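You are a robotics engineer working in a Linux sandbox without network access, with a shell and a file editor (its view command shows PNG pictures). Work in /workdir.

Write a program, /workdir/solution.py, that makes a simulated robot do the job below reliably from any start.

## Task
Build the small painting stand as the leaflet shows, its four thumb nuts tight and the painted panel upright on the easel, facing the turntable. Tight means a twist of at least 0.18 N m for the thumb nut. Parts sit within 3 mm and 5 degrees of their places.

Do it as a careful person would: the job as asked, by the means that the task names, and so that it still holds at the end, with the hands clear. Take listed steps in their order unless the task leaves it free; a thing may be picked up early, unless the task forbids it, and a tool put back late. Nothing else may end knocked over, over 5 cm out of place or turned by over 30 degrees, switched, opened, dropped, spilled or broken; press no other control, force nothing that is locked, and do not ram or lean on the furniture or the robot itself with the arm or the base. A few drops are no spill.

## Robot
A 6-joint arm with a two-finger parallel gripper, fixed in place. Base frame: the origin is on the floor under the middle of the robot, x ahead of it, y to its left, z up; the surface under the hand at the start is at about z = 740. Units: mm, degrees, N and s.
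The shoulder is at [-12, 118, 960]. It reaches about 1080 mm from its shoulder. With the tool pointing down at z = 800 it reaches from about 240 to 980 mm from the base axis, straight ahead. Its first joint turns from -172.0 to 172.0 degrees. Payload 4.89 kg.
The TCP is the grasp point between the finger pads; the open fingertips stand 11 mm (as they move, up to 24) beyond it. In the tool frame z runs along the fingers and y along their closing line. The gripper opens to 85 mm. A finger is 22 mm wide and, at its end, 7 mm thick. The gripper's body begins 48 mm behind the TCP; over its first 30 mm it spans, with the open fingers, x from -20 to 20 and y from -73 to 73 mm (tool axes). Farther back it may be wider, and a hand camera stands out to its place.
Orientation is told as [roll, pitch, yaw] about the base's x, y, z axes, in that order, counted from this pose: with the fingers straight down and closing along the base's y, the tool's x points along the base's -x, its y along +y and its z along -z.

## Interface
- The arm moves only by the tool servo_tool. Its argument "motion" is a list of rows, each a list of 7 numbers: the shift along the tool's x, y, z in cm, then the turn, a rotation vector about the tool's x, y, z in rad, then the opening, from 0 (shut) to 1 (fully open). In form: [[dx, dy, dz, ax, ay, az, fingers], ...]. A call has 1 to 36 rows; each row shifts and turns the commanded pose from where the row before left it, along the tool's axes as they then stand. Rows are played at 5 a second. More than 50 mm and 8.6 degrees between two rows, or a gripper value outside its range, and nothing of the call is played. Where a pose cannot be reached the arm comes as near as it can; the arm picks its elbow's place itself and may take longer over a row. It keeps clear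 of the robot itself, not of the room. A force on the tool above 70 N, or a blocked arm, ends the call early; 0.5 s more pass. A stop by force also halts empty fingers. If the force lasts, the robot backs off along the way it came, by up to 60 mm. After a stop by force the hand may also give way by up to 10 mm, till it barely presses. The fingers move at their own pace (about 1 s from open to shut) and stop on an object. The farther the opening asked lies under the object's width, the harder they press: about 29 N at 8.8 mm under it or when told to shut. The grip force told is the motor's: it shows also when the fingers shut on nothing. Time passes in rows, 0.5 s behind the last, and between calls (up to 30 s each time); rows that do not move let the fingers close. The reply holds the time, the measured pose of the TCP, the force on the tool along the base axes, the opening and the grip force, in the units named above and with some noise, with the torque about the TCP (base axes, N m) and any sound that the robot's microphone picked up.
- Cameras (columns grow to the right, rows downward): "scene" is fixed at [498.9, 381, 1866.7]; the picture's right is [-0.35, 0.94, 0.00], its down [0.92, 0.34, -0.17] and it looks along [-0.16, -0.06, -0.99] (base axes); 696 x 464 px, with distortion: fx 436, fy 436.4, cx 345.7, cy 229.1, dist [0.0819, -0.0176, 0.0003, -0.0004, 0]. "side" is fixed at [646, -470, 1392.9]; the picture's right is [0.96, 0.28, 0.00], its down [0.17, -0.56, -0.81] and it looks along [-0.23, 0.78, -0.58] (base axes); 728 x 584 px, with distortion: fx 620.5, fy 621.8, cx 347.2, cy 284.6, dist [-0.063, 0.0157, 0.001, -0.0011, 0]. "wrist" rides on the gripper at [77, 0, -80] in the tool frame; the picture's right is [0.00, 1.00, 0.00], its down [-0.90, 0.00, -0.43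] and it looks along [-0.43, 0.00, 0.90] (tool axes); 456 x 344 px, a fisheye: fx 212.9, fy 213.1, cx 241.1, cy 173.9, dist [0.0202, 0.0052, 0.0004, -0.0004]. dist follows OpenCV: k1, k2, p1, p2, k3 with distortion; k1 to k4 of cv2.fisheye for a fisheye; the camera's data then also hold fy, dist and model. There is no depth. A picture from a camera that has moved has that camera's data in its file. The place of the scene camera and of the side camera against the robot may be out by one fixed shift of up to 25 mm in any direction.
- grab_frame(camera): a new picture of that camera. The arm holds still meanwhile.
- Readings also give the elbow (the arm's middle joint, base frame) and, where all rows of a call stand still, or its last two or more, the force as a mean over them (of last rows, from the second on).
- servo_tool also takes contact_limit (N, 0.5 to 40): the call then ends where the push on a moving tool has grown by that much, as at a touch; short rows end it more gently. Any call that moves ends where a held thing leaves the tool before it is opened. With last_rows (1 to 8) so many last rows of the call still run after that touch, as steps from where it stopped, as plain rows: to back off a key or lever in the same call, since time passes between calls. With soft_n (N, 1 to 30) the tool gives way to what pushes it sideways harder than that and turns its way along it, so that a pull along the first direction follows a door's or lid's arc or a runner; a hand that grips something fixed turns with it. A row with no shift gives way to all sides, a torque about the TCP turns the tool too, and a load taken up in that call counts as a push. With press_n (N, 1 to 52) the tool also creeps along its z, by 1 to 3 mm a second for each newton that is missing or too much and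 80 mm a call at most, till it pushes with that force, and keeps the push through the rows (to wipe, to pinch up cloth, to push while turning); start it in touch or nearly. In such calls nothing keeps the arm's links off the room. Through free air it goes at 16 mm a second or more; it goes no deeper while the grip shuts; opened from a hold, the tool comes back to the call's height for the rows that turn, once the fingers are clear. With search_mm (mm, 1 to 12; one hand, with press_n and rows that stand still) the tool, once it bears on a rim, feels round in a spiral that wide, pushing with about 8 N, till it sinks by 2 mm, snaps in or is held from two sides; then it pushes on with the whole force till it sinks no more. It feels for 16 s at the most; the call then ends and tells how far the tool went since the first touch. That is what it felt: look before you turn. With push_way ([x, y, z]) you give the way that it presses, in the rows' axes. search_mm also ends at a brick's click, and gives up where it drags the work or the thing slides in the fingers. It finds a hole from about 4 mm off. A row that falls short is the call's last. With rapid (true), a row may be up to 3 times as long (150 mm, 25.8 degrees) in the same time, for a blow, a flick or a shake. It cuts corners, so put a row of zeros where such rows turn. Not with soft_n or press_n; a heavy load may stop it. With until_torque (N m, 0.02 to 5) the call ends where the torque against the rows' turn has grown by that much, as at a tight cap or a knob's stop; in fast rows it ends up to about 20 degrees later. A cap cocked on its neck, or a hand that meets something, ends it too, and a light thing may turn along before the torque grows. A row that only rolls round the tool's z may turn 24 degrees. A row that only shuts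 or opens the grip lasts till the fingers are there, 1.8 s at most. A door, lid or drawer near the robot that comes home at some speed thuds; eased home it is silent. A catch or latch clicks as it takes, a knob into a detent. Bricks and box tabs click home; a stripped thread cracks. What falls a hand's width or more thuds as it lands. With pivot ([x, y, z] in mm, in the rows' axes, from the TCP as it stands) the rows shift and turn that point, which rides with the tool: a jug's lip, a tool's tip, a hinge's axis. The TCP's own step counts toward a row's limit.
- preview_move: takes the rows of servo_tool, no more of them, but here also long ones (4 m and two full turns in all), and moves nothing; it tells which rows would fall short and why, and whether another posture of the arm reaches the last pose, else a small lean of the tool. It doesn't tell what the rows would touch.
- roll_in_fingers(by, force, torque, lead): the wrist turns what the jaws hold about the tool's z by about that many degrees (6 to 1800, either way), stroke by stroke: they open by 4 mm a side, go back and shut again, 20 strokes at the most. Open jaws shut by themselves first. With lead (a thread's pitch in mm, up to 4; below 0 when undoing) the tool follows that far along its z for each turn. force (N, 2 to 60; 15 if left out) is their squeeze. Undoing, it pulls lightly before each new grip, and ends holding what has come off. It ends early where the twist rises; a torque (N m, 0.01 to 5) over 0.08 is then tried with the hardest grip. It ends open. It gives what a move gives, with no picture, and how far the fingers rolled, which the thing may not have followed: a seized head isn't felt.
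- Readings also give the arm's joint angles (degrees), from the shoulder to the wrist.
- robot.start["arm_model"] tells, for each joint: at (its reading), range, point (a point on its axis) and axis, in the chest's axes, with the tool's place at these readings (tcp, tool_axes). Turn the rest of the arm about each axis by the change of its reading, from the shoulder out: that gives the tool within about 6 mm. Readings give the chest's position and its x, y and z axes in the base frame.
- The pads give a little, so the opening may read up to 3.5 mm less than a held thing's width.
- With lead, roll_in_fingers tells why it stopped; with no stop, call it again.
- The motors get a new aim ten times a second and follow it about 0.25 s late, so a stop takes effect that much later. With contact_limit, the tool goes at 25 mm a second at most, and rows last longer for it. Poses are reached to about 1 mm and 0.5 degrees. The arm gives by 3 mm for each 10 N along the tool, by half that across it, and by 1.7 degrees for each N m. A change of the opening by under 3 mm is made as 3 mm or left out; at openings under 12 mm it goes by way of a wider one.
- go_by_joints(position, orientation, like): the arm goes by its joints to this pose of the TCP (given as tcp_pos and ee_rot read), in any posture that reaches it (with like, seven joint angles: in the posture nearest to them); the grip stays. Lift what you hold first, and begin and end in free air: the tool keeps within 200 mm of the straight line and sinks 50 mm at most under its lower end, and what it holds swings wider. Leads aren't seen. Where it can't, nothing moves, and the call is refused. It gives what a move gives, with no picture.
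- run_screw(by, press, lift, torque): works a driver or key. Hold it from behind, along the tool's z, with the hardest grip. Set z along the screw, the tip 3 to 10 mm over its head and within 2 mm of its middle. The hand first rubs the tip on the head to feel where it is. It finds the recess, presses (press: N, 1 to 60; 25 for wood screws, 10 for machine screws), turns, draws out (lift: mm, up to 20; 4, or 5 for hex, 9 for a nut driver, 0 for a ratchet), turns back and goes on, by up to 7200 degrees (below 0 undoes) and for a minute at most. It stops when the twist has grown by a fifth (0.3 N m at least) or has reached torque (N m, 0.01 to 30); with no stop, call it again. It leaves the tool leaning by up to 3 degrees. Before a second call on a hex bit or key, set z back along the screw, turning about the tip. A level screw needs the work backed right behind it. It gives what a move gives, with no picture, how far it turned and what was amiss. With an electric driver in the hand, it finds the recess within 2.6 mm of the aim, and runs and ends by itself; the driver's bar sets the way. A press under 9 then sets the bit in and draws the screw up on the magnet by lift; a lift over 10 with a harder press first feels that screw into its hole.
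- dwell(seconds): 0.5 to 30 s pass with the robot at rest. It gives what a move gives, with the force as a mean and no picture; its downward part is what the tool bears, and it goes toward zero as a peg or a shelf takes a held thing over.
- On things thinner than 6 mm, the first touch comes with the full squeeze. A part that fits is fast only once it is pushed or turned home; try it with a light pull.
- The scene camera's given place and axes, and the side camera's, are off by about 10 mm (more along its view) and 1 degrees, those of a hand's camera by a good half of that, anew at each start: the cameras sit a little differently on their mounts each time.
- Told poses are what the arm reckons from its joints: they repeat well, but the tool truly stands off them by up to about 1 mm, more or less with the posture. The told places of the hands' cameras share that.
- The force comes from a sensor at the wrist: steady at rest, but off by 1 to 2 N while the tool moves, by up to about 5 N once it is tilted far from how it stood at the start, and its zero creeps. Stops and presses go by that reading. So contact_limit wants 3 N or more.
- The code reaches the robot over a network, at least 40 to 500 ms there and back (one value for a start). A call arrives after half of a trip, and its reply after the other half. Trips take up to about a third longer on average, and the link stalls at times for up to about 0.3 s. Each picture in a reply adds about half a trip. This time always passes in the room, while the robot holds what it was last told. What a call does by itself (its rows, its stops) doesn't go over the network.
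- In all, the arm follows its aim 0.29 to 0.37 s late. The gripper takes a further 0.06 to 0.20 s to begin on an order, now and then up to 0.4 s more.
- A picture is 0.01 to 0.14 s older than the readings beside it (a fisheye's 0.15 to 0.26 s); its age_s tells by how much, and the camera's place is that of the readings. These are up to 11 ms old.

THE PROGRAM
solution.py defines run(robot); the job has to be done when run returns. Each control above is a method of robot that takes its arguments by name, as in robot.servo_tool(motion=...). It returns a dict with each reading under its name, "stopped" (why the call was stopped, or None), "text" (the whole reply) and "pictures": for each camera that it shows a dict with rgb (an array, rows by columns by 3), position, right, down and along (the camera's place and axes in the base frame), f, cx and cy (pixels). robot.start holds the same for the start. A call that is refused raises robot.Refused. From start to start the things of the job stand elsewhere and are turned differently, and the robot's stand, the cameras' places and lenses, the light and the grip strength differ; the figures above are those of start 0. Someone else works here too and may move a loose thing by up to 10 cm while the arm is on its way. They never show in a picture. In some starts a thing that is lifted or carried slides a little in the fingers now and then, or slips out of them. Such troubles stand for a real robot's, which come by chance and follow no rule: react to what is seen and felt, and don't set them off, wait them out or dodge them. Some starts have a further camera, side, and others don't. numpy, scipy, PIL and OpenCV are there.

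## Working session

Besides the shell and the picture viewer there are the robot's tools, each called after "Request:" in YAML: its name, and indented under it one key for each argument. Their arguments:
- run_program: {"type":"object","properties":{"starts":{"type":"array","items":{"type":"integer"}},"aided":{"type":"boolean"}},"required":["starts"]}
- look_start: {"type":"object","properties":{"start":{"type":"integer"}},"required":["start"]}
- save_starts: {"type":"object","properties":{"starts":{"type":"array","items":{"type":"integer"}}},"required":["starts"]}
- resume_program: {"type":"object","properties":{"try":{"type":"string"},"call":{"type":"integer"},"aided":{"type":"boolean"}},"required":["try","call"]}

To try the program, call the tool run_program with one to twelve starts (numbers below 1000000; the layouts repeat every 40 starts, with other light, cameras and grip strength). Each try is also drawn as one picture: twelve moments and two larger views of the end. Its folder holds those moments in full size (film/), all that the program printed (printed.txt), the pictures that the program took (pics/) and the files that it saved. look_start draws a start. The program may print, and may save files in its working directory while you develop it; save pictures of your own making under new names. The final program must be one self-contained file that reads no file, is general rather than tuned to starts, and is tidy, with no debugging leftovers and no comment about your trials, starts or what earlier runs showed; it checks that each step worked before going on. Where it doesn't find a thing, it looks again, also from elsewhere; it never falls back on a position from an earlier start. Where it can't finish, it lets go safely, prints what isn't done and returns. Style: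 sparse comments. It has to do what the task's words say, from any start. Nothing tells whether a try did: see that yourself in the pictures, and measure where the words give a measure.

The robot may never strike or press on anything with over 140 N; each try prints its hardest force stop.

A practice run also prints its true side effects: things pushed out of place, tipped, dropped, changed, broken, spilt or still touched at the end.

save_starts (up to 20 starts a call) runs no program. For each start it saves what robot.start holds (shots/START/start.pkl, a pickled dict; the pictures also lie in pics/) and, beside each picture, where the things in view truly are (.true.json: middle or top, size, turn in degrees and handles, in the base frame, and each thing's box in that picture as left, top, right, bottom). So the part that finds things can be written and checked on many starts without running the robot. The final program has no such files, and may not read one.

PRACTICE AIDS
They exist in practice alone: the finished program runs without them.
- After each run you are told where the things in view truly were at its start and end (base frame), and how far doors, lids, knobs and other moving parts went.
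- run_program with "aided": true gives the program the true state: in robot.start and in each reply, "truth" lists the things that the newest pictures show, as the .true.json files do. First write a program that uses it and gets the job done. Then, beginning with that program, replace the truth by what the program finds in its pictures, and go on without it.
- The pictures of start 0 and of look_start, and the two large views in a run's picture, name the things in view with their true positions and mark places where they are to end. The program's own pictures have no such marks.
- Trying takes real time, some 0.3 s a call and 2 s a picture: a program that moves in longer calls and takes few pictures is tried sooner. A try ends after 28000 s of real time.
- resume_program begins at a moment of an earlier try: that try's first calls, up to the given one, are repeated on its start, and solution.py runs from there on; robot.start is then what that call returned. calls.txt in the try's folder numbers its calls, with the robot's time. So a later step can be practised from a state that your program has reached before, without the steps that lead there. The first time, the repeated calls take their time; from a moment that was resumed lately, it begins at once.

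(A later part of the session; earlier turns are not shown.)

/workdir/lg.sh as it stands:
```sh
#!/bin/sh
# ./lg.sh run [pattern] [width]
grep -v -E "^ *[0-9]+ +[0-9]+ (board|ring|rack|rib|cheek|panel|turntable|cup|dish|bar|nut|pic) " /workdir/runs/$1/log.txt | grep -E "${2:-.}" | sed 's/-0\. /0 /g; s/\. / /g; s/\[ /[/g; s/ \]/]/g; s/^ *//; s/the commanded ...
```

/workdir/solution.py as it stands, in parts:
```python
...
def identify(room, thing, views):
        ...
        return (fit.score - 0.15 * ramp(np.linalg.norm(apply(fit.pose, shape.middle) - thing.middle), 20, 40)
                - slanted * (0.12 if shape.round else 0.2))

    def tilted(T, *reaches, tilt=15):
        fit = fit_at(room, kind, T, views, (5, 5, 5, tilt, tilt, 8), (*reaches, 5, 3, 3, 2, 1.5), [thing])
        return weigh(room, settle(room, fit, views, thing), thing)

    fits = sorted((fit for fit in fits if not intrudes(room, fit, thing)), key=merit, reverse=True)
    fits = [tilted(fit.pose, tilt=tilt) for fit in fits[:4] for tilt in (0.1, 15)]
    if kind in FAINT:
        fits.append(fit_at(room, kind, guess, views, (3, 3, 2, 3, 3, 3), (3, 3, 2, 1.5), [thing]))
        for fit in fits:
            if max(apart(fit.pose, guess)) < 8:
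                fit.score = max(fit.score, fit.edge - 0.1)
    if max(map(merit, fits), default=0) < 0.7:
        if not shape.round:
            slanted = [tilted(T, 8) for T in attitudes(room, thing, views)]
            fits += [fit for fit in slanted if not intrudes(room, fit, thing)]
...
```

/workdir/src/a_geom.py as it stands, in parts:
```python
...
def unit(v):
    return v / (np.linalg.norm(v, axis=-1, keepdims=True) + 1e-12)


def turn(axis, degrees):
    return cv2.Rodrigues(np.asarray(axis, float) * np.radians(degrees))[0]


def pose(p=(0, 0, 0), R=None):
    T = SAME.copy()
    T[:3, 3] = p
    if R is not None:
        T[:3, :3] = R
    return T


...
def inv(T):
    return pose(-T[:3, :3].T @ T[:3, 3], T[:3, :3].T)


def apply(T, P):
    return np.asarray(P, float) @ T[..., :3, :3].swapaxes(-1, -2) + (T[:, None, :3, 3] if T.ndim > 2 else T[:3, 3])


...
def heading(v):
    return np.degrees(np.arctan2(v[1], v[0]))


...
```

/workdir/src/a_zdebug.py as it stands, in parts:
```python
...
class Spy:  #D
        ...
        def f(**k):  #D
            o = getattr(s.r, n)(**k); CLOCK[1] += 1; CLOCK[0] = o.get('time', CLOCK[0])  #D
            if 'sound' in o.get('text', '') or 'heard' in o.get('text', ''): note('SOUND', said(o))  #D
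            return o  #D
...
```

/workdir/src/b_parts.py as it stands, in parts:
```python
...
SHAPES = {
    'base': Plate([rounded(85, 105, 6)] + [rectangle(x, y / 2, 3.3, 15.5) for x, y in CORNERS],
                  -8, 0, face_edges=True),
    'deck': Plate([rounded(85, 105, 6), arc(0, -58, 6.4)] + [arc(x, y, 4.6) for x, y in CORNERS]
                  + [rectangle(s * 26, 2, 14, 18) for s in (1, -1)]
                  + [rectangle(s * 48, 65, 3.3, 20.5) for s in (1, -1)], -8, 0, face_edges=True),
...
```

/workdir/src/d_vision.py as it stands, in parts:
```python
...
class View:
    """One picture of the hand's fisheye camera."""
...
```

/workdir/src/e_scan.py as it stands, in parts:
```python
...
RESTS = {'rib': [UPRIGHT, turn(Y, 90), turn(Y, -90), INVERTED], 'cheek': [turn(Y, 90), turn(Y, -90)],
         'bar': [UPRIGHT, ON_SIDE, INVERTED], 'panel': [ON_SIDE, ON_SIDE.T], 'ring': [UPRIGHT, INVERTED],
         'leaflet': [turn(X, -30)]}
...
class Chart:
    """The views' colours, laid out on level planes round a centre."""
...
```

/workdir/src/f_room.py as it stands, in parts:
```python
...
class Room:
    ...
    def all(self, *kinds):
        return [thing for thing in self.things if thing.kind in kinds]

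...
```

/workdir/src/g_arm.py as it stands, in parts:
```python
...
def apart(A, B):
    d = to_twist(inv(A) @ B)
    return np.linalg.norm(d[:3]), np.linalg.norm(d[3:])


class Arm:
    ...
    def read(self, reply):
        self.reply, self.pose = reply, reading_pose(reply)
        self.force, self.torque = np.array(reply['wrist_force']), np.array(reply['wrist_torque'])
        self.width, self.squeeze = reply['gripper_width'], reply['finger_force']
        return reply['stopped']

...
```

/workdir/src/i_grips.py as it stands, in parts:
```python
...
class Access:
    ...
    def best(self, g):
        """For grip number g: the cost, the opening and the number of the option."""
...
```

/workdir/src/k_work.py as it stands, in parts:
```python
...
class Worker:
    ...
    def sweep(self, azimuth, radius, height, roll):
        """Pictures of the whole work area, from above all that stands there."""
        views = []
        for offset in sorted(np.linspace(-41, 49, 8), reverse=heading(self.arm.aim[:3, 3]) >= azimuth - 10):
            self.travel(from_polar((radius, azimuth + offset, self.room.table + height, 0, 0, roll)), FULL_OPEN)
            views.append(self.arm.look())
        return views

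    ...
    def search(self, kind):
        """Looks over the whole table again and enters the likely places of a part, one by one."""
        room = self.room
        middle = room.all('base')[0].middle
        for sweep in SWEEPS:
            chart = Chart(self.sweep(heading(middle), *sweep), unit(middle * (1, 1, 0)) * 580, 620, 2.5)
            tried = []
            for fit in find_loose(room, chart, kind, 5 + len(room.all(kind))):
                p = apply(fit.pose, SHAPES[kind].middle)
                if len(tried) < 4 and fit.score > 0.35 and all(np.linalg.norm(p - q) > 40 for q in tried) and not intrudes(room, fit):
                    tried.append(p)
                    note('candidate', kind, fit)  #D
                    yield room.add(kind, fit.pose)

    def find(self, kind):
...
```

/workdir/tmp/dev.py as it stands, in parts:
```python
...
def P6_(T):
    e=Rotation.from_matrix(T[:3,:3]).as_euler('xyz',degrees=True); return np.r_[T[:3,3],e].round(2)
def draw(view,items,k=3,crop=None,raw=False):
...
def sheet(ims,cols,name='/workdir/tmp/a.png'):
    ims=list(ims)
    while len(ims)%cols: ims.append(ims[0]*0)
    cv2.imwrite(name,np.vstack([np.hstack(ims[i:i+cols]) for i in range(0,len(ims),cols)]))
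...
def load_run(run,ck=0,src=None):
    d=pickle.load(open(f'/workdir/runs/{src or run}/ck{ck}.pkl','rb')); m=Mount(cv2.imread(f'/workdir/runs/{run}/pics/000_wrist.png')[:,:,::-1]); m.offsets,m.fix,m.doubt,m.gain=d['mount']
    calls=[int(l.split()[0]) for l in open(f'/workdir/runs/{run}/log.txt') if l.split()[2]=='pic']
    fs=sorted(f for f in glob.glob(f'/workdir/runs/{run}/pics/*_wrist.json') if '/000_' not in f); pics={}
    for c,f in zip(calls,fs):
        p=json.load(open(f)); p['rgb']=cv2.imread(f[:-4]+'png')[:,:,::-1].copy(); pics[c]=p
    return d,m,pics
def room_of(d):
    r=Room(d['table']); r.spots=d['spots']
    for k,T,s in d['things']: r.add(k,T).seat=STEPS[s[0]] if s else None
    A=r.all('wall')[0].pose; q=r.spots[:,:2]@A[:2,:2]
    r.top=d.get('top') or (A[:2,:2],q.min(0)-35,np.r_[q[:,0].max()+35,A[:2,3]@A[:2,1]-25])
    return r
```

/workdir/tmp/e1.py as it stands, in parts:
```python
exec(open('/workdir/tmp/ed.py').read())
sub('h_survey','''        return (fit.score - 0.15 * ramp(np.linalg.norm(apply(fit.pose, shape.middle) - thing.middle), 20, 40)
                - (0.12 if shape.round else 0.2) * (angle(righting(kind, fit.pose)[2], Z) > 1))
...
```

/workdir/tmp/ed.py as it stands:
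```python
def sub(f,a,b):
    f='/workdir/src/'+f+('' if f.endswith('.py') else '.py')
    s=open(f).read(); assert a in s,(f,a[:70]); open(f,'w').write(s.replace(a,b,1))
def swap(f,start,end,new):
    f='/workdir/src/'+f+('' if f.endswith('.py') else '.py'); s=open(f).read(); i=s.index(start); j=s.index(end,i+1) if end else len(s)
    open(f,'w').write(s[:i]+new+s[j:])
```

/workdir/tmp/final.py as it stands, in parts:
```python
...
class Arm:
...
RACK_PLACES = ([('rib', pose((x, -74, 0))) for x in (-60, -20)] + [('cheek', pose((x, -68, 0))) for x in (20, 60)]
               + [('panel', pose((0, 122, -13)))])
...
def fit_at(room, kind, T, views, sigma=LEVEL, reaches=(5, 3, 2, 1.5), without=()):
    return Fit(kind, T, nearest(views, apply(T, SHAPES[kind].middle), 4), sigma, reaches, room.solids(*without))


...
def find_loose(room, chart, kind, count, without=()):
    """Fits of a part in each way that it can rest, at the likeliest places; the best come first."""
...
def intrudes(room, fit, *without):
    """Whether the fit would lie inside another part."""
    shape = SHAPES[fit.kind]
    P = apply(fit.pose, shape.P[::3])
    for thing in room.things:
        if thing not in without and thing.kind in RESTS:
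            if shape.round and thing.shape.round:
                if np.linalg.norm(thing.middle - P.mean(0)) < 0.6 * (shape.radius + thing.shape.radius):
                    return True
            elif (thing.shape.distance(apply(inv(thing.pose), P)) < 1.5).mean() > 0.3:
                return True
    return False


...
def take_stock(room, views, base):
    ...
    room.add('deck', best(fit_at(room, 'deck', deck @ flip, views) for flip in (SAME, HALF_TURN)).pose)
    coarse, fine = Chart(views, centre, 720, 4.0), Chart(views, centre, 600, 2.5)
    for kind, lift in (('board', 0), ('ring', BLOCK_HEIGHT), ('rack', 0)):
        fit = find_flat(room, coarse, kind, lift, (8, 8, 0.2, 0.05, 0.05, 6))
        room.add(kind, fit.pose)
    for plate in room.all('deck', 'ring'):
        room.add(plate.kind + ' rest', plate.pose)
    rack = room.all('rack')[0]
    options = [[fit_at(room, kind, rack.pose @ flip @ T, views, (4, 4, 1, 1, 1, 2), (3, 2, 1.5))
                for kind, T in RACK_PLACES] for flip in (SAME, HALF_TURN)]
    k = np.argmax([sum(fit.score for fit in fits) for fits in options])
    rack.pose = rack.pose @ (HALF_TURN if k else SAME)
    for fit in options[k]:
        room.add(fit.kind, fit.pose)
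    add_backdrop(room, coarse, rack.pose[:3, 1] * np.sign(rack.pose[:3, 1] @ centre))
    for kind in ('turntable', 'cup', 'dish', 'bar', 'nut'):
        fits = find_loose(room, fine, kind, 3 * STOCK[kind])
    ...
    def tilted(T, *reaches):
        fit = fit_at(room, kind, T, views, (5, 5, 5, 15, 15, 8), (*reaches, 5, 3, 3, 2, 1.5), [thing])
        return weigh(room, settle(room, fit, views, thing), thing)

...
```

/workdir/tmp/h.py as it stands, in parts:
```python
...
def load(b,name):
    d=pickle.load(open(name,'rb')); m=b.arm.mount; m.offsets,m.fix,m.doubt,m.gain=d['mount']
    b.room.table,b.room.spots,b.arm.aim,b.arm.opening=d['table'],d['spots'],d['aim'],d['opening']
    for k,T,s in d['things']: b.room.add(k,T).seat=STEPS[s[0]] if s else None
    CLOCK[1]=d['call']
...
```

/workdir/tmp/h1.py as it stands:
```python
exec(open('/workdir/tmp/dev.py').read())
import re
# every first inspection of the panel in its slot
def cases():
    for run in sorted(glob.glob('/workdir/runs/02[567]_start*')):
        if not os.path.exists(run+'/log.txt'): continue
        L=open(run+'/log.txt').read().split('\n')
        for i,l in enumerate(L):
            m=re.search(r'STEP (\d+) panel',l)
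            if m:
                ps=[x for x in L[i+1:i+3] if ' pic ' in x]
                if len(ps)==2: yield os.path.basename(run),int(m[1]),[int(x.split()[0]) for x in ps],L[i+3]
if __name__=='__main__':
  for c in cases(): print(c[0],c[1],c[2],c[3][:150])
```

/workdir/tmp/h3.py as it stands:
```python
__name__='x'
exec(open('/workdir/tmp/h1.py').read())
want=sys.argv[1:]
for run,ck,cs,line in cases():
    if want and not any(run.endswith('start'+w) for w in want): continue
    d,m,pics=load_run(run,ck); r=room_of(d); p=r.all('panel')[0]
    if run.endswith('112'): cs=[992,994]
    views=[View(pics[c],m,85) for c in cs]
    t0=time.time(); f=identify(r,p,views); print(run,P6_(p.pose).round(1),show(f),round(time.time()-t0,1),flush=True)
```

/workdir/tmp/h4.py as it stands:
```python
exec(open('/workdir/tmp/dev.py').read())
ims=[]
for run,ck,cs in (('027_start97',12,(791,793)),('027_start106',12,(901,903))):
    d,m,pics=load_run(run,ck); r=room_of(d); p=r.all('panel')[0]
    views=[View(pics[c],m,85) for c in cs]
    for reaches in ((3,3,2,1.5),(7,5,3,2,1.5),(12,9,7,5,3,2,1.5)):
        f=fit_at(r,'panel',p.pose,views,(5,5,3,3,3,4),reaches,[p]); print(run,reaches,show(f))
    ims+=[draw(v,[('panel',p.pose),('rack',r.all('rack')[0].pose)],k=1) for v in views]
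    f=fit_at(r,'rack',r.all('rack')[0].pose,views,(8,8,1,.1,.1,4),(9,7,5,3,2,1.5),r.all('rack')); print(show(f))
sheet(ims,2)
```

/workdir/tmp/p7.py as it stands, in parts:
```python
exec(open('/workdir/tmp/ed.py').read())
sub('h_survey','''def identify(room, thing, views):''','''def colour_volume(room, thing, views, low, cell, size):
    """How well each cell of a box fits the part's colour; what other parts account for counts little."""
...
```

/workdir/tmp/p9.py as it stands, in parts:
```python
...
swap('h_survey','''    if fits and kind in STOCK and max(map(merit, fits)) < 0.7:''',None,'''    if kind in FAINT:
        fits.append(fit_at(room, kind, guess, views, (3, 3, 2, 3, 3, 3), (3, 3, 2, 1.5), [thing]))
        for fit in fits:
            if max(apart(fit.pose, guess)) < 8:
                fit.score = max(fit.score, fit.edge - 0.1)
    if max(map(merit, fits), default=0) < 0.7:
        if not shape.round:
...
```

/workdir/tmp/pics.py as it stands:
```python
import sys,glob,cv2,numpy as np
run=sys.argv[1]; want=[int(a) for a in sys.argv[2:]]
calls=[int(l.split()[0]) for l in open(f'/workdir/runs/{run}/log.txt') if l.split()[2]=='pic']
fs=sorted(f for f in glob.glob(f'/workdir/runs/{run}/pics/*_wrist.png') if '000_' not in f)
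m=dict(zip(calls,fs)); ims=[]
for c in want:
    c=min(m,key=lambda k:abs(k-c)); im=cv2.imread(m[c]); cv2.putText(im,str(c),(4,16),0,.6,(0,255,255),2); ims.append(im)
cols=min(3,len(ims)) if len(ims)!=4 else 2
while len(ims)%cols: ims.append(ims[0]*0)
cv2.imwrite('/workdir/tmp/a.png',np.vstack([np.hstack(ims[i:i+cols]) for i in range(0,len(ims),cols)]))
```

```bash
cd /workdir && python3 tmp/drops.py 025 | cut -c1-220 | head -60; python3 tmp/drops.py 026 | cut -c1-220 | head -60
```

```text
start40 deck@89 p REALSLIP p | tighten@245 | cheek@506 p REALSLIP p moved p miss p met candi NOROOM
start41 rib@35 candi*3 NOROOM candi NOROOM*3 candi*2 NOROOM
start42 ring@104 NOROOM*5
start43 tighten@223 | bar@559 NOROOM p*2 | dish@631 p*2 | review@723 | end@731
start44 tighten@218 | bar@556 p REALSLIP p met p*2 noset p*2 | turntable@732 p REALSLIP candi p | review@823 | end@831
start45 ring@111 aside p*2 | nut@235 candi*2 p | tighten@286 | bar@593 NOROOM p | review@742 | end@749
start46 nut@126 p*2 | nut@221 p*2 | tighten@266 | bar@804 p*2 | review@939 | end@948
start47 tighten@224 | dish@606 p REALSLIP p | panel@669 p REALSLIP NOROOM*4
start48 tighten@232 | bar@539 p noway*5
start49 tighten@218 | review@680 | end@687
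start50 tighten@216 | review@660 | end@667
start51 rib@36 p REALSLIP p | tighten@244 | bar@555 p*2 | review@690 | end@701
start52 tighten@217 | review@903 | end@912
start54 ring@104 p REALSLIP p | nut@196 p REALSLIP p | tighten@272 | bar@610 NOROOM*5
start58 nut@193 p*2 | tighten@239 | bar@604 p*2 | review@741 | end@749
start59 nut@173 p*2 | tighten@241 | review@685 | end@693
start61 tighten@217 | bar@530 p*2 | bar@575 shove HIT shove HIT short*3
start62 ring@101 aside p*2 | nut@220 p*2 | tighten@266 | bar@596 p REALSLIP p | cup@646 p*3 | review@784 | end@792
start63 ring@104 p nosit p | tighten@249 | cheek@548 p nogo p | review@778 | end@786
start76 tighten@216 | bar@549 p REALSLIP p*3 | review@732 | end@739
start82 tighten@219 | review@1002 | end@1010
start84 tighten@219 | cup@582 p nogo p | turntable@686 p nogo p nogo p | review@821 | end@829
start85 ring@109 aside p*2 REALSLIP p | nut@184 p miss p | tighten@297 | turntable@702 candi*2 p | review@807 | end@814
start88 ring@113 p REALSLIP p | nut@165 p nogo p nogo p nogo p nogo p nogo
```

```bash
cd /workdir && cp -r src tmp/src_bak6 && python3 - <<'EOF'
s=open('tmp/dev.py').read()
s=s.replace("fs=sorted(f for f in glob.glob(f'/workdir/runs/{run}/pics/*_wrist.json') if '/000_' not in f)","fs=sorted((f for f in glob.glob(f'/workdir/runs/{run}/pics/*_wrist.json') if '/000_' not in f),key=lambda f:int(f.split('/')[-1].split('_')[0]))")
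open('tmp/dev.py','w').write(s)
s=open('tmp/pics.py').read()
s=s.replace("fs=sorted(f for f in glob.glob(f'/workdir/runs/{run}/pics/*_wrist.png') if '000_' not in f)","fs=sorted((f for f in glob.glob(f'/workdir/runs/{run}/pics/*_wrist.png') if '/000_' not in f),key=lambda f:int(f.split('/')[-1].split('_')[0]))")
open('tmp/pics.py','w').write(s)
EOF
python3 tmp/h4.py
```

```text
027_start97 (3, 3, 2, 1.5) <[ 638.9 -233.1  742.9    3.8   -0.7  -87.2] d[-2.  -1.1  0.6 -1.  -1.2 -0.2] e0.57 c0.15 s0.36 n420>
027_start97 (7, 5, 3, 2, 1.5) <[ 640.1 -232.4  744.8    5.4    0.1  -87. ] d[-3.2 -1.7  2.3 -0.2 -2.7 -0.1] e0.83 c0.36 s0.59 n368>
027_start97 (12, 9, 7, 5, 3, 2, 1.5) <[ 640.1 -232.4  744.8    5.4    0.1  -87. ] d[-3.2 -1.7  2.3 -0.2 -2.7 -0.1] e0.83 c0.36 s0.59 n368>
<[ 507.4 -239.3  758.3   -0.1   -0.   -87. ] d[ 0.1 -0.2 -0.1 -0.   0.  -0. ] e0.79 c0.33 s0.56 n617>
027_start106 (3, 3, 2, 1.5) <[827.7 333.4 746.3   3.5   2.3 -46.6] d[3.9 0.  0.6 2.1 1.1 0.2] e0.26 c0.10 s0.18 n376>
027_start106 (7, 5, 3, 2, 1.5) <[827.9 330.8 750.    0.9  -1.9 -46.6] d[ 2.6  4.9  4.4 -2.7  0.1  0.2] e0.28 c0.20 s0.24 n384>
027_start106 (12, 9, 7, 5, 3, 2, 1.5) <[825.6 329.6 743.9  -4.6  -0.1 -47.2] d[ 8.4  7.6 -1.9 -5.1  5.3 -0.5] e0.70 c-0.00 s0.35 n372>
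<[729.  239.5 758.8   0.1  -0.1 -47. ] d[ 0.3 -0.4  0.2 -0.  -0.1 -0. ] e0.77 c0.29 s0.53 n575>
```

View /workdir/tmp/a.png

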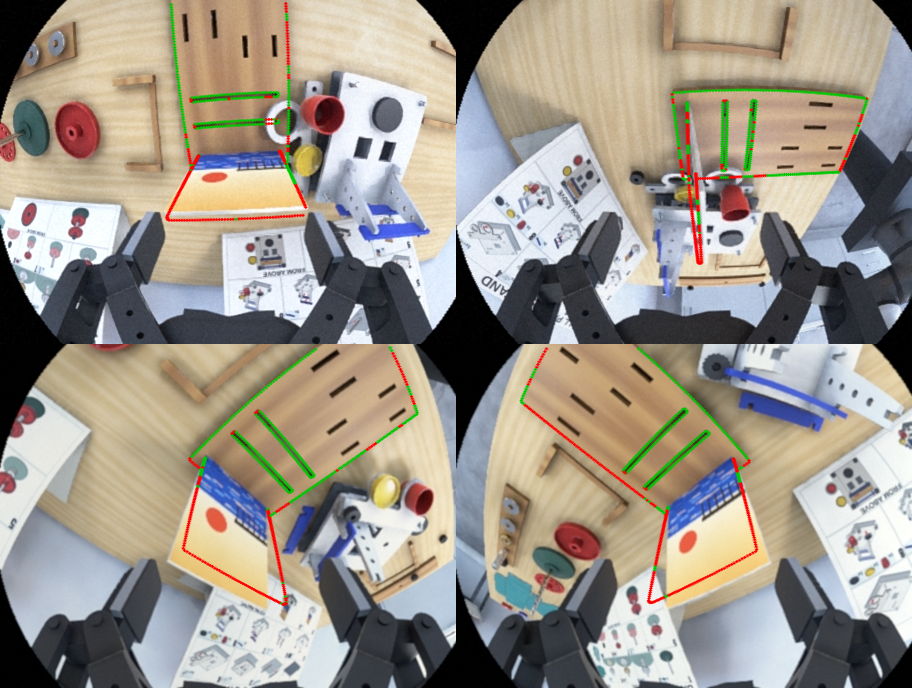

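```bash
cd /workdir && cat > tmp/e9.py <<'EOF'
exec(open('/workdir/tmp/ed.py').read())
sub('h_survey','''        fits.append(fit_at(room, kind, guess, views, (3, 3, 2, 3, 3, 3), (3, 3, 2, 1.5), [thing]))
        for fit in fits:
            if max(apart(fit.pose, guess)) < 8:
                fit.score = max(fit.score, fit.edge - 0.1)
''','''        fits += leaning(room, kind, guess, views, thing)
''')
sub('h_survey','''def identify(room, thing, views):''','''def leaning(room, kind, T, views, *without):
    """Fits of a faint plate near T, which may rock in its slot; they go by its edges alone."""
    fits = [fit_at(room, kind, T @ pose(R=turn(SHAPES[kind].axes[0], lean)), views, (3, 3, 2, 3, 3, 3),
                   (3, 3, 2, 1.5), without) for lean in (0, 3, -3, 6, -6, 9, -9)]
    for fit in fits:
        fit.score = max(fit.score, fit.edge - 0.1)
    return fits


def identify(room, thing, views):''')
sub('h_survey','''    """Whether the fit would lie inside another part."""''','''    """Whether the fit would lie inside another part or under a leaflet."""''')
sub('h_survey','''    for thing in room.things:
        if thing not in without and thing.kind in RESTS:
''','''    for thing in room.things:
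        if thing.kind == 'leaflet':
            x, y, z = apply(inv(thing.pose), P).T
            if ((np.abs(x) < thing.shape.high[0]) & (y > 0) & (z > 0)).mean() > 0.3:
                return True
        elif thing not in without and thing.kind in RESTS:
''')
sub('h_survey','''    fits = [tilted(fit.pose, tilt=tilt) for fit in fits[:4] for tilt in (0.1, 15)]
''','''    fits = [tilted(fit.pose, tilt=tilt) for fit in fits[:4] for tilt in (0.1, 15)]
''')
sub('k_work','''            chart = Chart(self.sweep(heading(middle), *sweep), unit(middle * (1, 1, 0)) * 580, 620, 2.5)
            tried = []
            for fit in find_loose(room, chart, kind, 5 + len(room.all(kind))):
                p = apply(fit.pose, SHAPES[kind].middle)
                if len(tried) < 4 and fit.score > 0.35 and all(np.linalg.norm(p - q) > 40 for q in tried) and not intrudes(room, fit):
''','''            chart = Chart(self.sweep(heading(middle), *sweep), unit(middle * (1, 1, 0)) * 580, 620, 2.5)
            racked = [best(leaning(room, kind, room.all('rack')[0].pose @ T, chart.views))
                      for other, T in RACK_PLACES if other == kind]
            fits = find_loose(room, chart, kind, 5 + len(room.all(kind)))
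            tried = []
            for fit in [fit for fit in racked if fit.edge > 0.6] + [fit for fit in fits if fit.score > 0.35]:
                p = apply(fit.pose, SHAPES[kind].middle)
                if len(tried) < 4 and all(np.linalg.norm(p - q) > 35 for q in tried) and not intrudes(room, fit):
''')
EOF
python3 tmp/e9.py && python3 tmp/h3.py
```

```text
025_start43 [576.9 321.  744.    1.   -0.2 -48.3] <[582.  326.  745.1   5.3  -0.1 -48.2] d[ 3.6  3.6  0.9  1.  -0.9  0.1] e0.73 c0.35 s0.63 n371> 15.8
025_start44 [610.9 450.4 744.    3.1  -0.2 -36.8] <[611.4 451.1 740.3   5.6  -0.1 -36.9] d[ 1.   1.3 -3.7 -0.3  0.4 -0.1] e0.82 c0.42 s0.72 n373> 16.4
025_start45 [740.5 333.8 744.2   2.7  -0.  -45.1] <[740.8 334.3 744.6   4.1   0.1 -45.2] d[-1.  -1.3  0.3  1.1 -0.9 -0.1] e0.88 c0.52 s0.78 n379> 13.7
025_start46 [575.6 394.4 745.3   3.1   0.  -43. ] <[578.1 395.8 743.    6.1   0.1 -43.3] d[ 2.5  1.5 -2.4 -0.   0.1 -0.3] e0.77 c0.29 s0.67 n377> 17.5
025_start47 [ 657.6 -230.8  744.3    2.2   -0.8  -90.6] <[ 659.6 -229.7  745.1    3.9   -0.1  -90. ] d[-0.6 -0.1  0.7  0.7 -1.7  0.7] e0.85 c0.39 s0.75 n373> 12.8
025_start49 [639.8 410.  744.1   2.9  -0.3 -41.6] <[640.4 411.  744.9   5.1   0.1 -42. ] d[-1.1 -1.9  0.6  1.9 -1.1 -0.3] e0.73 c0.29 s0.63 n381> 12.9
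025_start50 [706.  297.8 743.8   2.7  -0.2 -45. ] <[706.  298.  744.7   3.4   0.  -45.2] d[-0.5 -0.8  0.8  0.6 -0.3 -0.2] e0.89 c0.40 s0.79 n381> 13.3
025_start51 [701.3 361.6 743.9   2.7  -0.2 -44. ] <[702.1 361.9 745.3   5.5  -0.2 -43.7] d[ 1.2  0.5  1.4 -0.1  0.2  0.3] e0.76 c0.38 s0.66 n381> 14.9
026_start52 [570.9 405.6 744.2   2.7  -0.1 -47.5] <[571.  404.9 743.4   2.1  -0.  -47.1] d[-2.5 -3.4 -0.8  1.7 -1.7  0.4] e0.65 c0.26 s0.55 n377> 16.6
026_start58 [722.2 446.8 745.6   3.1  -0.2 -44.3] <[722.8 447.8 745.3   5.4  -0.  -44.3] d[ 1.5  1.5 -0.2 -0.3  0.6 -0. ] e0.79 c0.51 s0.69 n381> 12.5
026_start59 [674.1 417.1 744.4   3.    0.  -44.2] <[674.6 416.4 744.3   3.2  -0.1 -44. ] d[ 0.1 -0.8 -0.2  0.1 -0.2  0.3] e0.84 c0.34 s0.74 n381> 9.5
026_start62 [ 863.7 -195.5  745.1    2.9    0.1  -89.4] <[ 863.9 -195.7  745.6    3.5   -0.1  -89.4] d[-0.8  0.1  0.4 -0.2 -0.7 -0.1] e0.85 c0.62 s0.75 n381> 8.7
026_start63 [782.4 383.7 744.8   2.7  -0.1 -42.7] <[783.3 384.5 745.3   5.4  -0.2 -43. ] d[ 1.1  1.3  0.6 -0.3  0.1 -0.3] e0.84 c0.14 s0.74 n376> 10.8
026_start76 [635.2 298.8 745.5   3.   -0.2 -45.3] <[636.5 300.3 745.2   5.5   0.1 -45. ] d[ 2.3  1.7 -0.2 -0.2  0.6  0.4] e0.81 c0.36 s0.71 n372> 12.1
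026_start82 [634.5 227.8 744.8   2.8  -0.2 -45.2] <[634.4 228.  744.5   3.4   0.2 -45.1] d[-0.4 -0.8 -0.4  0.7 -0.1  0.1] e0.92 c0.58 s0.82 n373> 10.0
026_start84 [611.1 448.8 745.    3.1  -0.2 -36.7] <[610.6 448.4 744.7   3.3  -0.1 -37.2] d[-0.6 -0.7 -0.3  0.2 -0.  -0.5] e0.79 c0.35 s0.69 n364> 12.4
026_start85 [741.2 334.2 744.6   2.9  -0.1 -45.1] <[741.4 334.6 744.8   4.2  -0.  -45.1] d[-1.1 -1.1  0.1  1.  -0.9  0. ] e0.86 c0.50 s0.76 n372> 11.9
027_start104 [702.8 274.5 741.8   2.6  -0.2 -47. ] <[706.6 272.1 744.7   5.6  -0.  -47.3] d[ 4.  -2.6  2.9  0.1  0.1 -0.4] e0.87 c0.34 s0.77 n364> 14.1
027_start105 [708.3 224.1 744.9   2.9  -0.3 -45.3] <[708.7 224.9 745.4   4.4   0.  -45.1] d[-0.9 -1.2  0.4  1.3 -0.8  0.2] e0.92 c0.54 s0.82 n371> 9.7
027_start106 [825.5 330.  745.6   2.8  -0.  -46.8] <[825.6 329.6 743.9  -4.5  -0.1 -47.2] d[ 5.   4.3 -1.9 -3.1  3.1 -0.5] e0.69 c-0.00 s0.59 n372> 10.9
027_start111 [699.4 309.8 744.5   2.8   0.  -54.4] <[699.7 309.9 745.2   4.6   0.1 -54.1] d[-1.9 -1.5  0.5  1.1 -1.4  0.2] e0.77 c0.27 s0.67 n376> 12.7
027_start112 [776.3 369.1 743.9   3.1  -0.  -44.9] <[775.9 367.5 745.    4.8  -0.1 -44.9] d[ 9.9  7.   4.3  0.2 -8.5  7.9] e0.85 c0.75 s0.80 n376> 10.7
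027_start93 [650.5 303.3 743.2   2.4  -0.3 -47.3] <[651.4 304.6 745.8   4.3  -0.1 -46.2] d[-1.  -1.1  2.5  1.5 -1.3  1.1] e0.79 c0.29 s0.69 n381> 13.9
027_start96 [670.9 334.6 744.1   3.   -0.2 -45.3] <[672.  333.7 744.8   5.5   0.1 -45.3] d[ 1.9 -0.6  0.8 -0.2  0.5  0.1] e0.89 c0.56 s0.79 n365> 11.9
027_start97 [ 639.1 -230.5  742.2    2.7    0.4  -87. ] <[ 641.  -232.4  739.3    5.6    0.1  -86.9] d[ 1.9 -1.5 -2.9 -0.3  0.   0. ] e0.81 c0.19 s0.71 n371> 13.9
```

```bash
cd /workdir && cat > tmp/e9.py <<'EOF'
exec(open('/workdir/tmp/ed.py').read())
sub('h_survey','''        fits += leaning(room, kind, guess, views, thing)
''','''        fits += leaning(room, kind, guess, views, thing)
        for fit in fits:
            if max(apart(fit.pose, guess)) < 12:
                fit.score = max(fit.score, fit.edge - 0.1 + 0.15 * fit.colour)
''')
swap('h_survey','def leaning(','def identify(','''def leaning(room, kind, T, views, *without):
    """Fits of a plate that stands at T but may have rocked over in its slot."""
    return [fit_at(room, kind, T @ pose(R=turn(SHAPES[kind].axes[0], lean)), views, (3, 3, 0.15, 3, 3, 3),
                   (4, 3, 3, 2, 1.5), without) for lean in (0, 3, -3, 6, -6, 9, -9)]


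''')
sub('h_survey','''views, (4, 4, 1, 1, 1, 2), (3, 2, 1.5))''','''views, (4, 4, 0.05, 1, 1, 2), (3, 2, 1.5))''')
sub('k_work','''            racked = [best(leaning(room, kind, room.all('rack')[0].pose @ T, chart.views))
                      for other, T in RACK_PLACES if other == kind]
''','''            racked = [max(leaning(room, kind, room.all('rack')[0].pose @ T, chart.views), key=lambda fit: fit.edge)
                      for other, T in RACK_PLACES if other == kind]
''')
EOF
python3 tmp/e9.py && sed -i 's/    views=\[View/    p.pose[2,3]=r.all("rack")[0].pose[2,3]-13\n    views=[View/' tmp/h3.py && (python3 tmp/h3.py 43 44 46 49 51 52 > tmp/o1.txt & python3 tmp/h3.py 63 106 97 111 93 104; wait; cat tmp/o1.txt)
```

```text
026_start63 [782.4 383.7 745.4   2.7  -0.1 -42.7] <[783.2 384.6 745.3   5.4  -0.1 -43. ] d[-1.5 -1.6  0.9 -0.  -0.   1.9] e0.85 c0.14 s0.77 n376> 12.7
027_start104 [702.8 274.5 744.4   2.6  -0.2 -47. ] <[706.5 272.1 744.8   5.6   0.  -47.3] d[ 0.6 -5.7  0.1  2.2 -2.  -0.4] e0.87 c0.35 s0.82 n363> 16.7
027_start106 [825.5 330.  745.6   2.8  -0.  -46.8] <[827.2 330.1 748.4  -2.5  -0.9 -46.1] d[ 4.1  1.9 -1.6 -1.8  3.3  0.6] e0.53 c0.03 s0.43 n381> 12.7
027_start111 [699.4 309.8 745.6   2.8   0.  -54.4] <[699.7 309.9 745.2   4.6   0.1 -54.1] d[ 0.  0.  0.  0. -0.  0.] e0.77 c0.27 s0.72 n376> 14.2
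027_start93 [650.5 303.3 746.4   2.4  -0.3 -47.3] <[651.4 304.6 745.9   4.3  -0.1 -46.2] d[ 0.  0.  0.  0. -0.  0.] e0.79 c0.29 s0.73 n381> 13.4
027_start97 [ 639.1 -230.5  745.4    2.7    0.4  -87. ] <[ 640.1 -232.4  744.8    5.4    0.1  -87. ] d[ 0. -0.  0. -0. -0.  0.] e0.83 c0.36 s0.79 n368> 12.3
025_start43 [576.9 321.  744.8   1.   -0.2 -48.3] <[582.  326.1 745.1   5.3  -0.1 -48.2] d[ 0.1  0.   0.   0.  -0.   0. ] e0.74 c0.35 s0.69 n371> 16.1
025_start44 [610.9 450.4 745.    3.1  -0.2 -36.8] <[611.1 450.8 746.1   5.7  -0.1 -36.9] d[ 0.  0.  0.  0. -0. -0.] e0.81 c0.54 s0.79 n381> 15.0
025_start46 [575.6 394.4 745.2   3.1   0.  -43. ] <[577.4 395.1 745.4   5.5   0.2 -43. ] d[ 0.  0. -0.  0. -0.  0.] e0.77 c0.36 s0.73 n381> 16.5
025_start49 [639.8 410.  744.8   2.9  -0.3 -41.6] <[640.6 411.1 744.    5.2   0.1 -41.8] d[ 0.  0.  0.  0. -0. -0.] e0.82 c0.28 s0.76 n381> 12.9
025_start51 [701.3 361.6 744.    2.7  -0.2 -44. ] <[702.1 361.9 744.4   5.3  -0.2 -43.7] d[-1.9 -2.8  0.1  1.9 -1.8  0.3] e0.77 c0.38 s0.72 n381> 14.5
026_start52 [570.9 405.6 744.8   2.7  -0.1 -47.5] <[570.8 404.5 744.8   1.9  -0.1 -47. ] d[-2.6 -3.4 -0.   1.5 -1.6  0.5] e0.64 c0.24 s0.58 n378> 15.7
```

```bash
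cd /workdir && for s in 105 111 104; do echo == $s; ./lg.sh 027_start$s "." 170 | sed -n '/STEP 12 panel/,$p' | grep -v paint | head -24; done; cat tmp/drop.py
```

```text
== 105
835  2204 STEP 12 panel cpu 827.59
841  2216 inspect panel <[708.7 224.9 745.4 4.4 0 -45.1] d[0 0 0 0 0 0.] e0.93 c0.54 s0.83 n371>
844  2238 pick <[709.1 223.8 745.4 4.3 0 -45] d[0.5 -0.9 0 -0.1 0 0.1] e1.00 c0.69 s0.84 n214> 2.39 [0 0 174.2 180 0 180] [699.4 215.4 919.1 175.6 0 134.9] 0 [499.3 399.3
849  2246 grip 4.00 19.60 [-0.3 0.1 -0.1] [-0.1 -0.2 -0.4 -0.1 0.1 0.2]
852  2251 SOUND heard: thud
852  2251 DROP panel 5 18 [627.4 313.3 928.7 -2.4 1.6 -46.6]
853  2252 TROUBLE Slipped('dropped')
861  2270 inspect panel <[553.9 102.8 760.4 90 0 134.5] d[-0.1 0 0 0 0 0] e0.99 c0.83 s0.89 n401>
865  2285 inspect panel <[680.8 229 761.9 90.8 -1.2 -45.5] d[-0.1 1.4 0.3 -0.3 -1.4 -0.1] e0.90 c0.78 s0.84 n508>
869  2296 inspect panel <[680.8 228.8 762 90.8 -0.8 -45.4] d[0.2 -0.3 0.1 0.3 0.3 0.1] e0.91 c0.83 s0.87 n508>
872  2306 pick <[682.7 227.6 760.7 90.7 -0.5 -45] d[2.3 -1.7 -1.3 0.2 0.3 0.4] e0.91 c0.72 s0.82 n195> 19.80 [-73.3 0 144.9 180 -50 0] [564.7 138.1 871.6 -136.1 32 -108.9
878  2321 grip 0.00 18.10 [0.6 0 -0.6] [-0.2 0 -1.2 0.1 -0.2 0.1]
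880  2324 TROUBLE Trouble('the grip missed it')
887  2336 inspect panel <[684 227 760.8 89.8 -1.6 -43.2] d[5.6 -4.3 0.3 -1.2 0.1 2.2] e0.92 c0.85 s0.89 n501>
887  2336 TROUBLE Trouble('there is no room to grip the panel')
893  2380 inspect panel <[683.3 226.6 762.1 90.8 -1.4 -43.2] d[-0.7 -0.4 -0.2 0.8 -0.5 0] e0.90 c0.74 s0.82 n508>
893  2380 TROUBLE Trouble('there is no room to grip the panel')
899  2425 inspect panel <[683.2 226.7 761.7 90.7 -1.2 -43.2] d[-0.1 0.1 -0.3 0.1 0.2 0] e0.93 c0.78 s0.86 n508>
899  2425 TROUBLE Trouble('there is no room to grip the panel')
== 111
1353  3341 STEP 12 panel cpu 1243.45
1357  3351 inspect panel <[699.7 309.9 745.2 4.6 0.1 -54.1] d[-1.9 -1.5 0.5 1.1 -1.4 0.2] e0.78 c0.27 s0.68 n376>
1360  3376 pick <[699.9 309.4 745.1 4.6 0.1 -54.3] d[0.2 -0.6 0 0 0 -0.2] e0.95 c0.76 s0.86 n232> 2.44 [0 0 174.2 180 0 180] [688.6 301.6 918.8 175.4 -0.1 125.9] 0 [453.8
1365  3385 grip 4.00 24.50 [2.6 -0.9 1.2] [0.3 0.4 -0.1 0.1 0.1 0]
1368  3389 DROP panel 1 17 [697.6 307.8 928.7 4.5 0 -54.2]
1369  3390 TROUBLE Slipped('dropped')
1377  3404 inspect panel <[693.9 301.7 769.5 -89.5 -8.2 123.1] d[-1.9 4.9 1.9 0.6 -2.4 4.3] e0.96 c0.83 s0.88 n506>
1381  3426 inspect panel <[693.5 301.9 769.2 89.4 6.1 -57.1] d[-0.6 0.5 -0.2 -1.9 -1.1 -0.2] e0.91 c0.85 s0.88 n508>
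1385  3443 inspect panel <[694.3 303 767.6 88.4 6.3 -57] d[1 0.8 -0.1 -0.4 1 0.2] e0.93 c0.85 s0.89 n498>
1388  3462 pick <[695.8 301.7 767.3 88.5 6.6 -57.7] d[0.9 -0.4 -0.5 0.3 0 -0.7] e0.80 c0.71 s0.75 n230> 12.89 [-4 0 192.8 180 10 180] [606.4 230.3 923.1 144.2 1.8 117.2] 
1394  3478 grip 0.00 23.10 [2.1 -1 -0.5] [0.2 -0.3 -0.7 0.1 -0.1 -0.1]
1396  3482 TROUBLE Trouble('the grip missed it')
1403  3494 inspect panel <[699.4 305.2 760.3 90 0 -56.6] d[0.6 0.9 -0.3 0 0 0.1] e0.76 c0.78 s0.75 n508>
1403  3494 shove [587 321.2 783.7 180 0 -146.6] [17.1 -25.9 0]
1407  3531 shoved [603.2 295.8 785 179.8 -0.1 -146.6] [0.8 0.1 3.8]
1413  3540 inspect panel <[713 281.6 760.6 89.9 1.5 -58.2] d[-2.1 0.2 0.4 1.2 0.9 -1.6] e0.91 c0.89 s0.90 n493>
1416  3551 pick <[711.8 284.7 760.7 89.9 1.5 -57.6] d[-0.8 2.4 0 0 0 0.5] e0.58 c0.60 s0.59 n211> 22.20 [78.3 0 104 180 -80 180] [635.3 209.9 877.2 143.6 8 -154.1] 4 [453
1422  3566 grip 0.00 21.90 [2 -0.8 -1.1] [-0.4 1.4 0.5 -0.1 0.2 -0.1]
1424  3569 TROUBLE Trouble('the grip missed it')
1431  3581 inspect panel <[710 286 759.6 90 -0.2 -58.7] d[-3.5 5.2 -1.1 -1.4 -1 -0.5] e0.89 c0.85 s0.87 n439>
1434  3591 pick <[709.6 287.6 759.3 90 -0.4 -58.8] d[-0.6 1.7 -0.4 -0.1 -0.1 -0.1] e0.94 c0.89 s0.91 n170> 24.13 [78.3 0 34 180 -80 180] [691.2 251.4 874.1 143.6 8.1 -154
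1440  3604 grip 0.00 23.70 [1.8 -1.1 -0.9] [-0.1 1.3 0.7 -0.1 0.1 -0.1]
1442  3608 TROUBLE Trouble('the grip missed it')
1449  3622 inspect panel <[705.2 292.3 759.7 90 -0.1 -57.1] d[-3.5 4.1 0 0.1 0.1 1.6] e0.93 c0.86 s0.89 n390>
== 104
1079  3376 STEP 12 panel cpu 1445.67
1083  3386 inspect panel <[706.6 272.2 744.9 5.7 0 -47.4] d[0.6 -5.7 2.7 2.2 -2.1 -0.4] e0.87 c0.35 s0.77 n363>
1086  3408 pick <[706.2 271.6 744.9 5.6 0 -47.3] d[-0.3 -0.5 0 -0.1 0 0.1] e0.99 c0.85 s0.92 n222> 2.48 [0 0 174.2 180 0 180] [694 260.4 918.2 174.3 0 132.6] 0 [462 440.6
1091  3418 grip 4.00 19.10 [0.4 0 -1] [0.4 0 0.2 0 0 -0.1]
1094  3422 DROP panel 0 14 [703.7 269 858.8 5.6 0 -47.2]
1095  3423 TROUBLE Slipped('dropped')
1103  3438 inspect panel <[563.3 154.9 762.3 -90 0 -52.7] d[-0.2 0.4 -2.5 0 0 -0.1] e0.69 c0.70 s0.67 n508>
1107  3457 inspect panel <[704.5 261.6 768 92.1 3.6 -52.5] d[-0.3 -1.2 2.4 4.1 0.5 0.2] e0.88 c0.80 s0.84 n508>
1111  3474 inspect panel <[706.1 261.8 766.2 91.1 3.7 -52.8] d[1.3 0.6 -0.2 -0.6 0.9 -0.2] e0.91 c0.78 s0.84 n506>
1111  3474 shove [587.4 271.1 782.1 -180 0 127.1] [18.7 -24.7 0]
1114  3513 shoved [587.2 270.8 788 -179.9 -0.1 127.1] [0.5 0.7 0]
1121  3525 inspect panel <[704.6 262 768 92.4 3 -52.4] d[-1.2 -0.3 -0.1 0.3 -1.4 0.3] e0.92 c0.80 s0.86 n508>
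1121  3525 TROUBLE Trouble('there is no room to grip the panel')
1127  3571 inspect panel <[704 262.5 768.1 92.4 1.8 -52.7] d[-0.8 0.7 0.1 -1 -0.8 -0.3] e0.81 c0.73 s0.77 n505>
1127  3571 shove [585.5 271.1 782.1 180 0 127.3] [18.8 -24.6 0]
1130  3613 shoved [585.6 271.3 788.1 180 0.1 127.5] [1.3 0.3 0.5]
1137  3625 inspect panel <[704.5 261.9 768 92.1 3.3 -52.5] d[0.7 -0.7 0.3 1.1 1.2 0.2] e0.92 c0.82 s0.87 n508>
1137  3625 TROUBLE Trouble('there is no room to grip the panel')
1143  3670 inspect panel <[705.3 264 763.9 90 0 -52.3] d[1.3 1.2 -0.9 0 0 0.3] e0.67 c0.63 s0.63 n508>
1143  3670 shove [586.8 271.7 787.2 180 0 127.7] [18.9 -24.5 0]
1147  3715 shoved [605.6 247.5 787.8 179.9 0.1 127.9] [0.5 1.6 1.9]
1153  3726 inspect panel <[722.1 238.4 767.9 92.2 2.6 -54.6] d[-1.6 -1.5 0.6 3.4 -0.3 -2.4] e0.89 c0.82 s0.85 n508>
1156  3753 pick <[723.2 239.4 766.8 92.1 2.4 -55.4] d[0.4 2 -0.8 -0.2 0 -0.7] e0.82 c0.80 s0.81 n188> 22.40 [78.3 0 104 180 -80 180] [645 159.4 881.4 143.3 10.3 -150.7] 4
1162  3769 grip 0.00 18.60 [0.2 0.6 -0.7] [-0.3 -0.2 1 -0.1 -0.2 -0.1]


import random
class Dropper(Builder):
    def hover(self, place, depth):
        arm, kind = self.arm, self.held.kind
        if kind in self.victims and not self.recovering:
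            self.victims.remove(kind)
            play = arm.play
            def dropping(rows, **options):
                if len(rows) < 6:
                    return play(rows, **options)
                arm.play = play
                k = self.chance.randint(0, min(len(rows) - 5, 19))
                wide = min(1.0, (arm.width + 16) / 85)
                play(rows[:k] + [r[:6] + [wide] for r in rows[k:k + 3]])
                note('DROP', kind, k, len(rows), arm.pose @ self.hold)
                arm.aim, arm.aim_known = arm.pose, False
                arm.set_fingers(0)
                raise Slipped('dropped')
            arm.play = dropping
        return super().hover(place, depth)

    def recover(self, trouble):
        self.recovering = True
        try:
            return super().recover(trouble)
        finally:
            self.recovering = False


def run(robot):
    robot = Spy(robot)
    b = Dropper(robot)
    b.chance, b.recovering = random.Random(int(abs(robot.start['tcp_pos'][0]) * 1000 + robot.start['pictures']['wrist']['rgb'].sum())), False
    b.victims = b.chance.sample(['rib', 'deck'], 1) + ['nut', 'cheek', 'bar', 'cup', 'dish', 'turntable', 'panel']
    b.attempt(b.survey)
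    for n, step in enumerate(STEPS):
        if n in (5, 6, 7):
            continue
        save(b, step.kind)
        try:
            b.attempt(b.fit_part, step)
        except Trouble as trouble:
            print('FAILED', step.kind, trouble)
            if n < 4:
                break
    with contextlib.suppress(Trouble):
        b.park()
```

```bash
cd /workdir && cat > tmp/h4.py <<'EOF'
exec(open('/workdir/tmp/dev.py').read())
ims=[]
for run,ck,cs in (('026_start52',16,(884,886)),('027_start106',12,(901,903))):
    d,m,pics=load_run(run,ck); r=room_of(d); p=r.all('panel')[0]; rack=r.all('rack')[0].pose
    views=[View(pics[c],m,85) for c in cs]
    T=rack@pose((0,122,-13)); out=[]
    for lean in range(-6,7,2):
        f=fit_at(r,'panel',T@pose(R=turn(X,lean)),views,(3,3,.15,3,3,3),(4,3,3,2,1.5),[p]); print(run,lean,P6_(inv(T)@f.pose).round(1),round(f.edge,2),round(f.colour,2)); out.append(f)
    f=max(out,key=lambda f:f.edge)
    ims+=[draw(v,[('panel',f.pose)],k=2,crop=(450,450)) for v in views]
sheet(ims,2)
EOF
python3 tmp/h4.py
```

```text
026_start52 -6 [-0.2  5.5 -0.3 -3.5  0.9 -0.3] 0.31 0.17
026_start52 -4 [ 0.8  9.2 -0.2  1.9 -0.1  0.4] 0.65 0.25
026_start52 -2 [ 0.4 11.   0.   3.6  0.1  0.2] 0.73 0.3
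026_start52 0 [ 0.4 10.9  0.1  3.6  0.1  0.2] 0.73 0.3
026_start52 2 [ 0.2 13.3  0.2  5.8  0.3  0.2] 0.57 0.15
026_start52 4 [-1.   0.2 -0.   3.9  0.6 -1. ] 0.27 0.11
026_start52 6 [-0.1  6.4  0.4  8.1  1.  -7. ] 0.34 0.19
027_start106 -6 [ 0.7  9.6 -0.2 -5.3 -0.3 -0.3] 0.7 -0.01
027_start106 -4 [ 0.6  7.   0.2 -5.4 -0.2  2. ] 0.65 0.01
027_start106 -2 [ 1.4 11.9 -0.   0.7 -1.9  0.4] 0.27 0.13
027_start106 0 [-1.6 14.1  0.8  6.3  4.2  0.1] 0.27 0.15
027_start106 2 [-3.4  9.3  0.5  5.   4.2  3.5] 0.25 0.1
027_start106 4 [ 0.1 11.9  0.8  8.7  0.2  0.6] 0.15 0.13
027_start106 6 [-4.2  1.7  0.1  6.2  1.7 -0.6] 0.13 0.05
```

View /workdir/tmp/a.png

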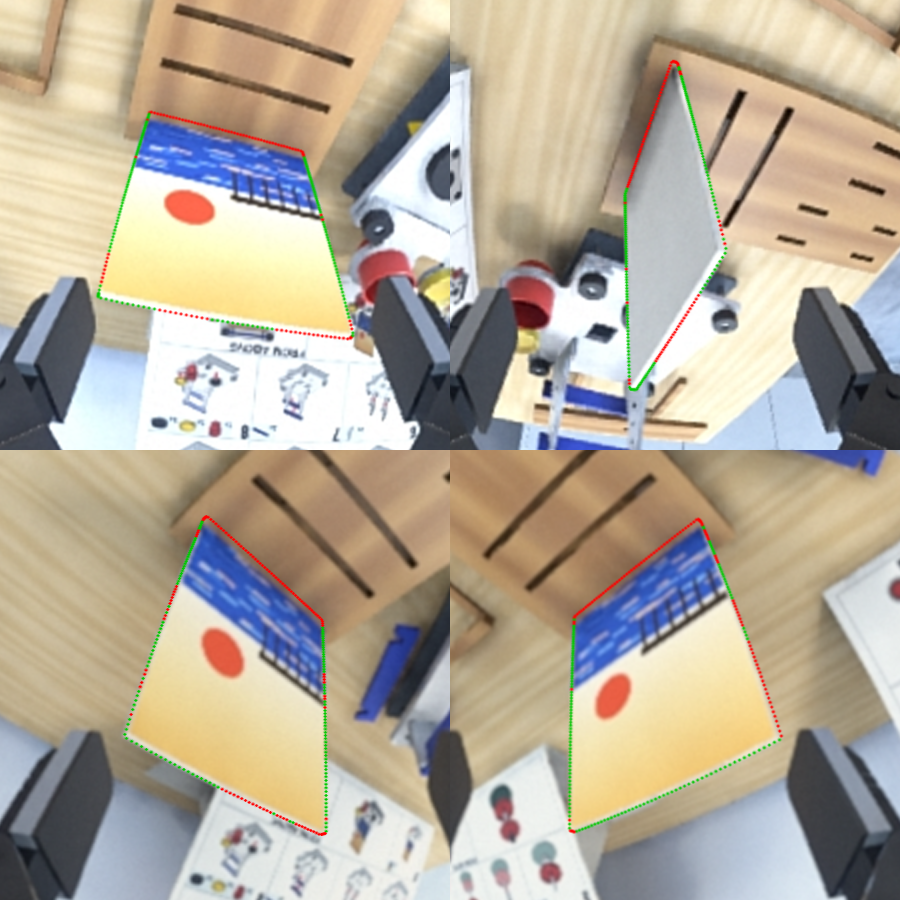

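```bash
cd /workdir && cat > tmp/h5.py <<'EOF'
exec(open('/workdir/tmp/dev.py').read())
for run in sorted(glob.glob('/workdir/runs/02[56]_start*'))[::3]:
    d=pickle.load(open(run+'/ck0.pkl','rb')); r=room_of(d); rack=r.all('rack')[0].pose
    print(run[-8:],*[P6_(inv(rack)@t.pose).round(1) for t in r.all('panel')],*[P6_(inv(rack)@t.pose).round(1)[:3] for t in r.all('rib','cheek')])
EOF
python3 tmp/h5.py; python3 -c "
import json
t=json.load(open('/workdir/shots/14/pics/000_scene.true.json'))
for x in (t if isinstance(t,list) else t.get('things',t)): print(str(x)[:200])
" | grep -i "panel\|rack\|tray\|stand"
```

```text
_start40 [  0.7 133.1 -13.4   3.3  -0.3   0.1] [-59.4 -73.2   0.4] [-20.  -73.5  -0.8] [ 20.3 -66.7  -0.4] [ 60.  -66.9  -0.6]
_start43 [  0.4 126.1 -13.8   1.   -0.2  -0.2] [-59.7 -72.8  -0.2] [-20.  -72.8  -0.6] [ 20.8 -66.9  -0.9] [ 60.2 -67.1  -0.9]
_start46 [ -0.3 132.3 -12.8   3.1  -0.   -0.2] [-60.3 -72.8  -1.6] [-20.2 -73.   -1.2] [ 20.  -66.9  -0.8] [ 60.2 -67.2  -0.7]
_start49 [  0.6 131.7 -13.6   2.9  -0.3  -0.1] [-59.6 -73.7  -0.4] [-19.9 -73.   -1. ] [ 20.4 -67.4  -0.7] [ 60.2 -67.   -0.3]
_start52 [ -0.  132.  -13.6   2.7  -0.1  -0.1] [-59.5 -72.6  -1.2] [-19.9 -75.4  -0.4] [ 20.8 -67.   -0.5] [ 60.4 -66.6  -0. ]
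_start59 [ -0.1 132.4 -13.2   3.    0.1  -0.2] [-60.3 -72.9   0. ] [-19.4 -73.   -0.4] [ 20.  -67.2  -0.8] [ 59.9 -67.   -1.2]
_start63 [  0.3 131.7 -13.6   2.7  -0.1   0. ] [-59.9 -72.8  -1.2] [-20.  -73.1  -0.5] [ 20.2 -67.   -0.7] [ 60.2 -66.9  -0.2]
_start84 [  0.5 133.4 -13.9   3.2  -0.2   0.4] [-59.6 -72.6  -1.2] [-19.9 -73.   -0.9] [ 20.2 -67.2  -1.6] [ 59.9 -67.   -2. ]
{'name': 'painted panel', 'centre': [597.0, 331.0, 834.0], 'size': [127.0, 4.0, 178.0], 'yaw': -45.0, 'tilt': 3, 'foot_top_z': [745.0, 923.0], 'box': [249, 340, 317, 376]}
```

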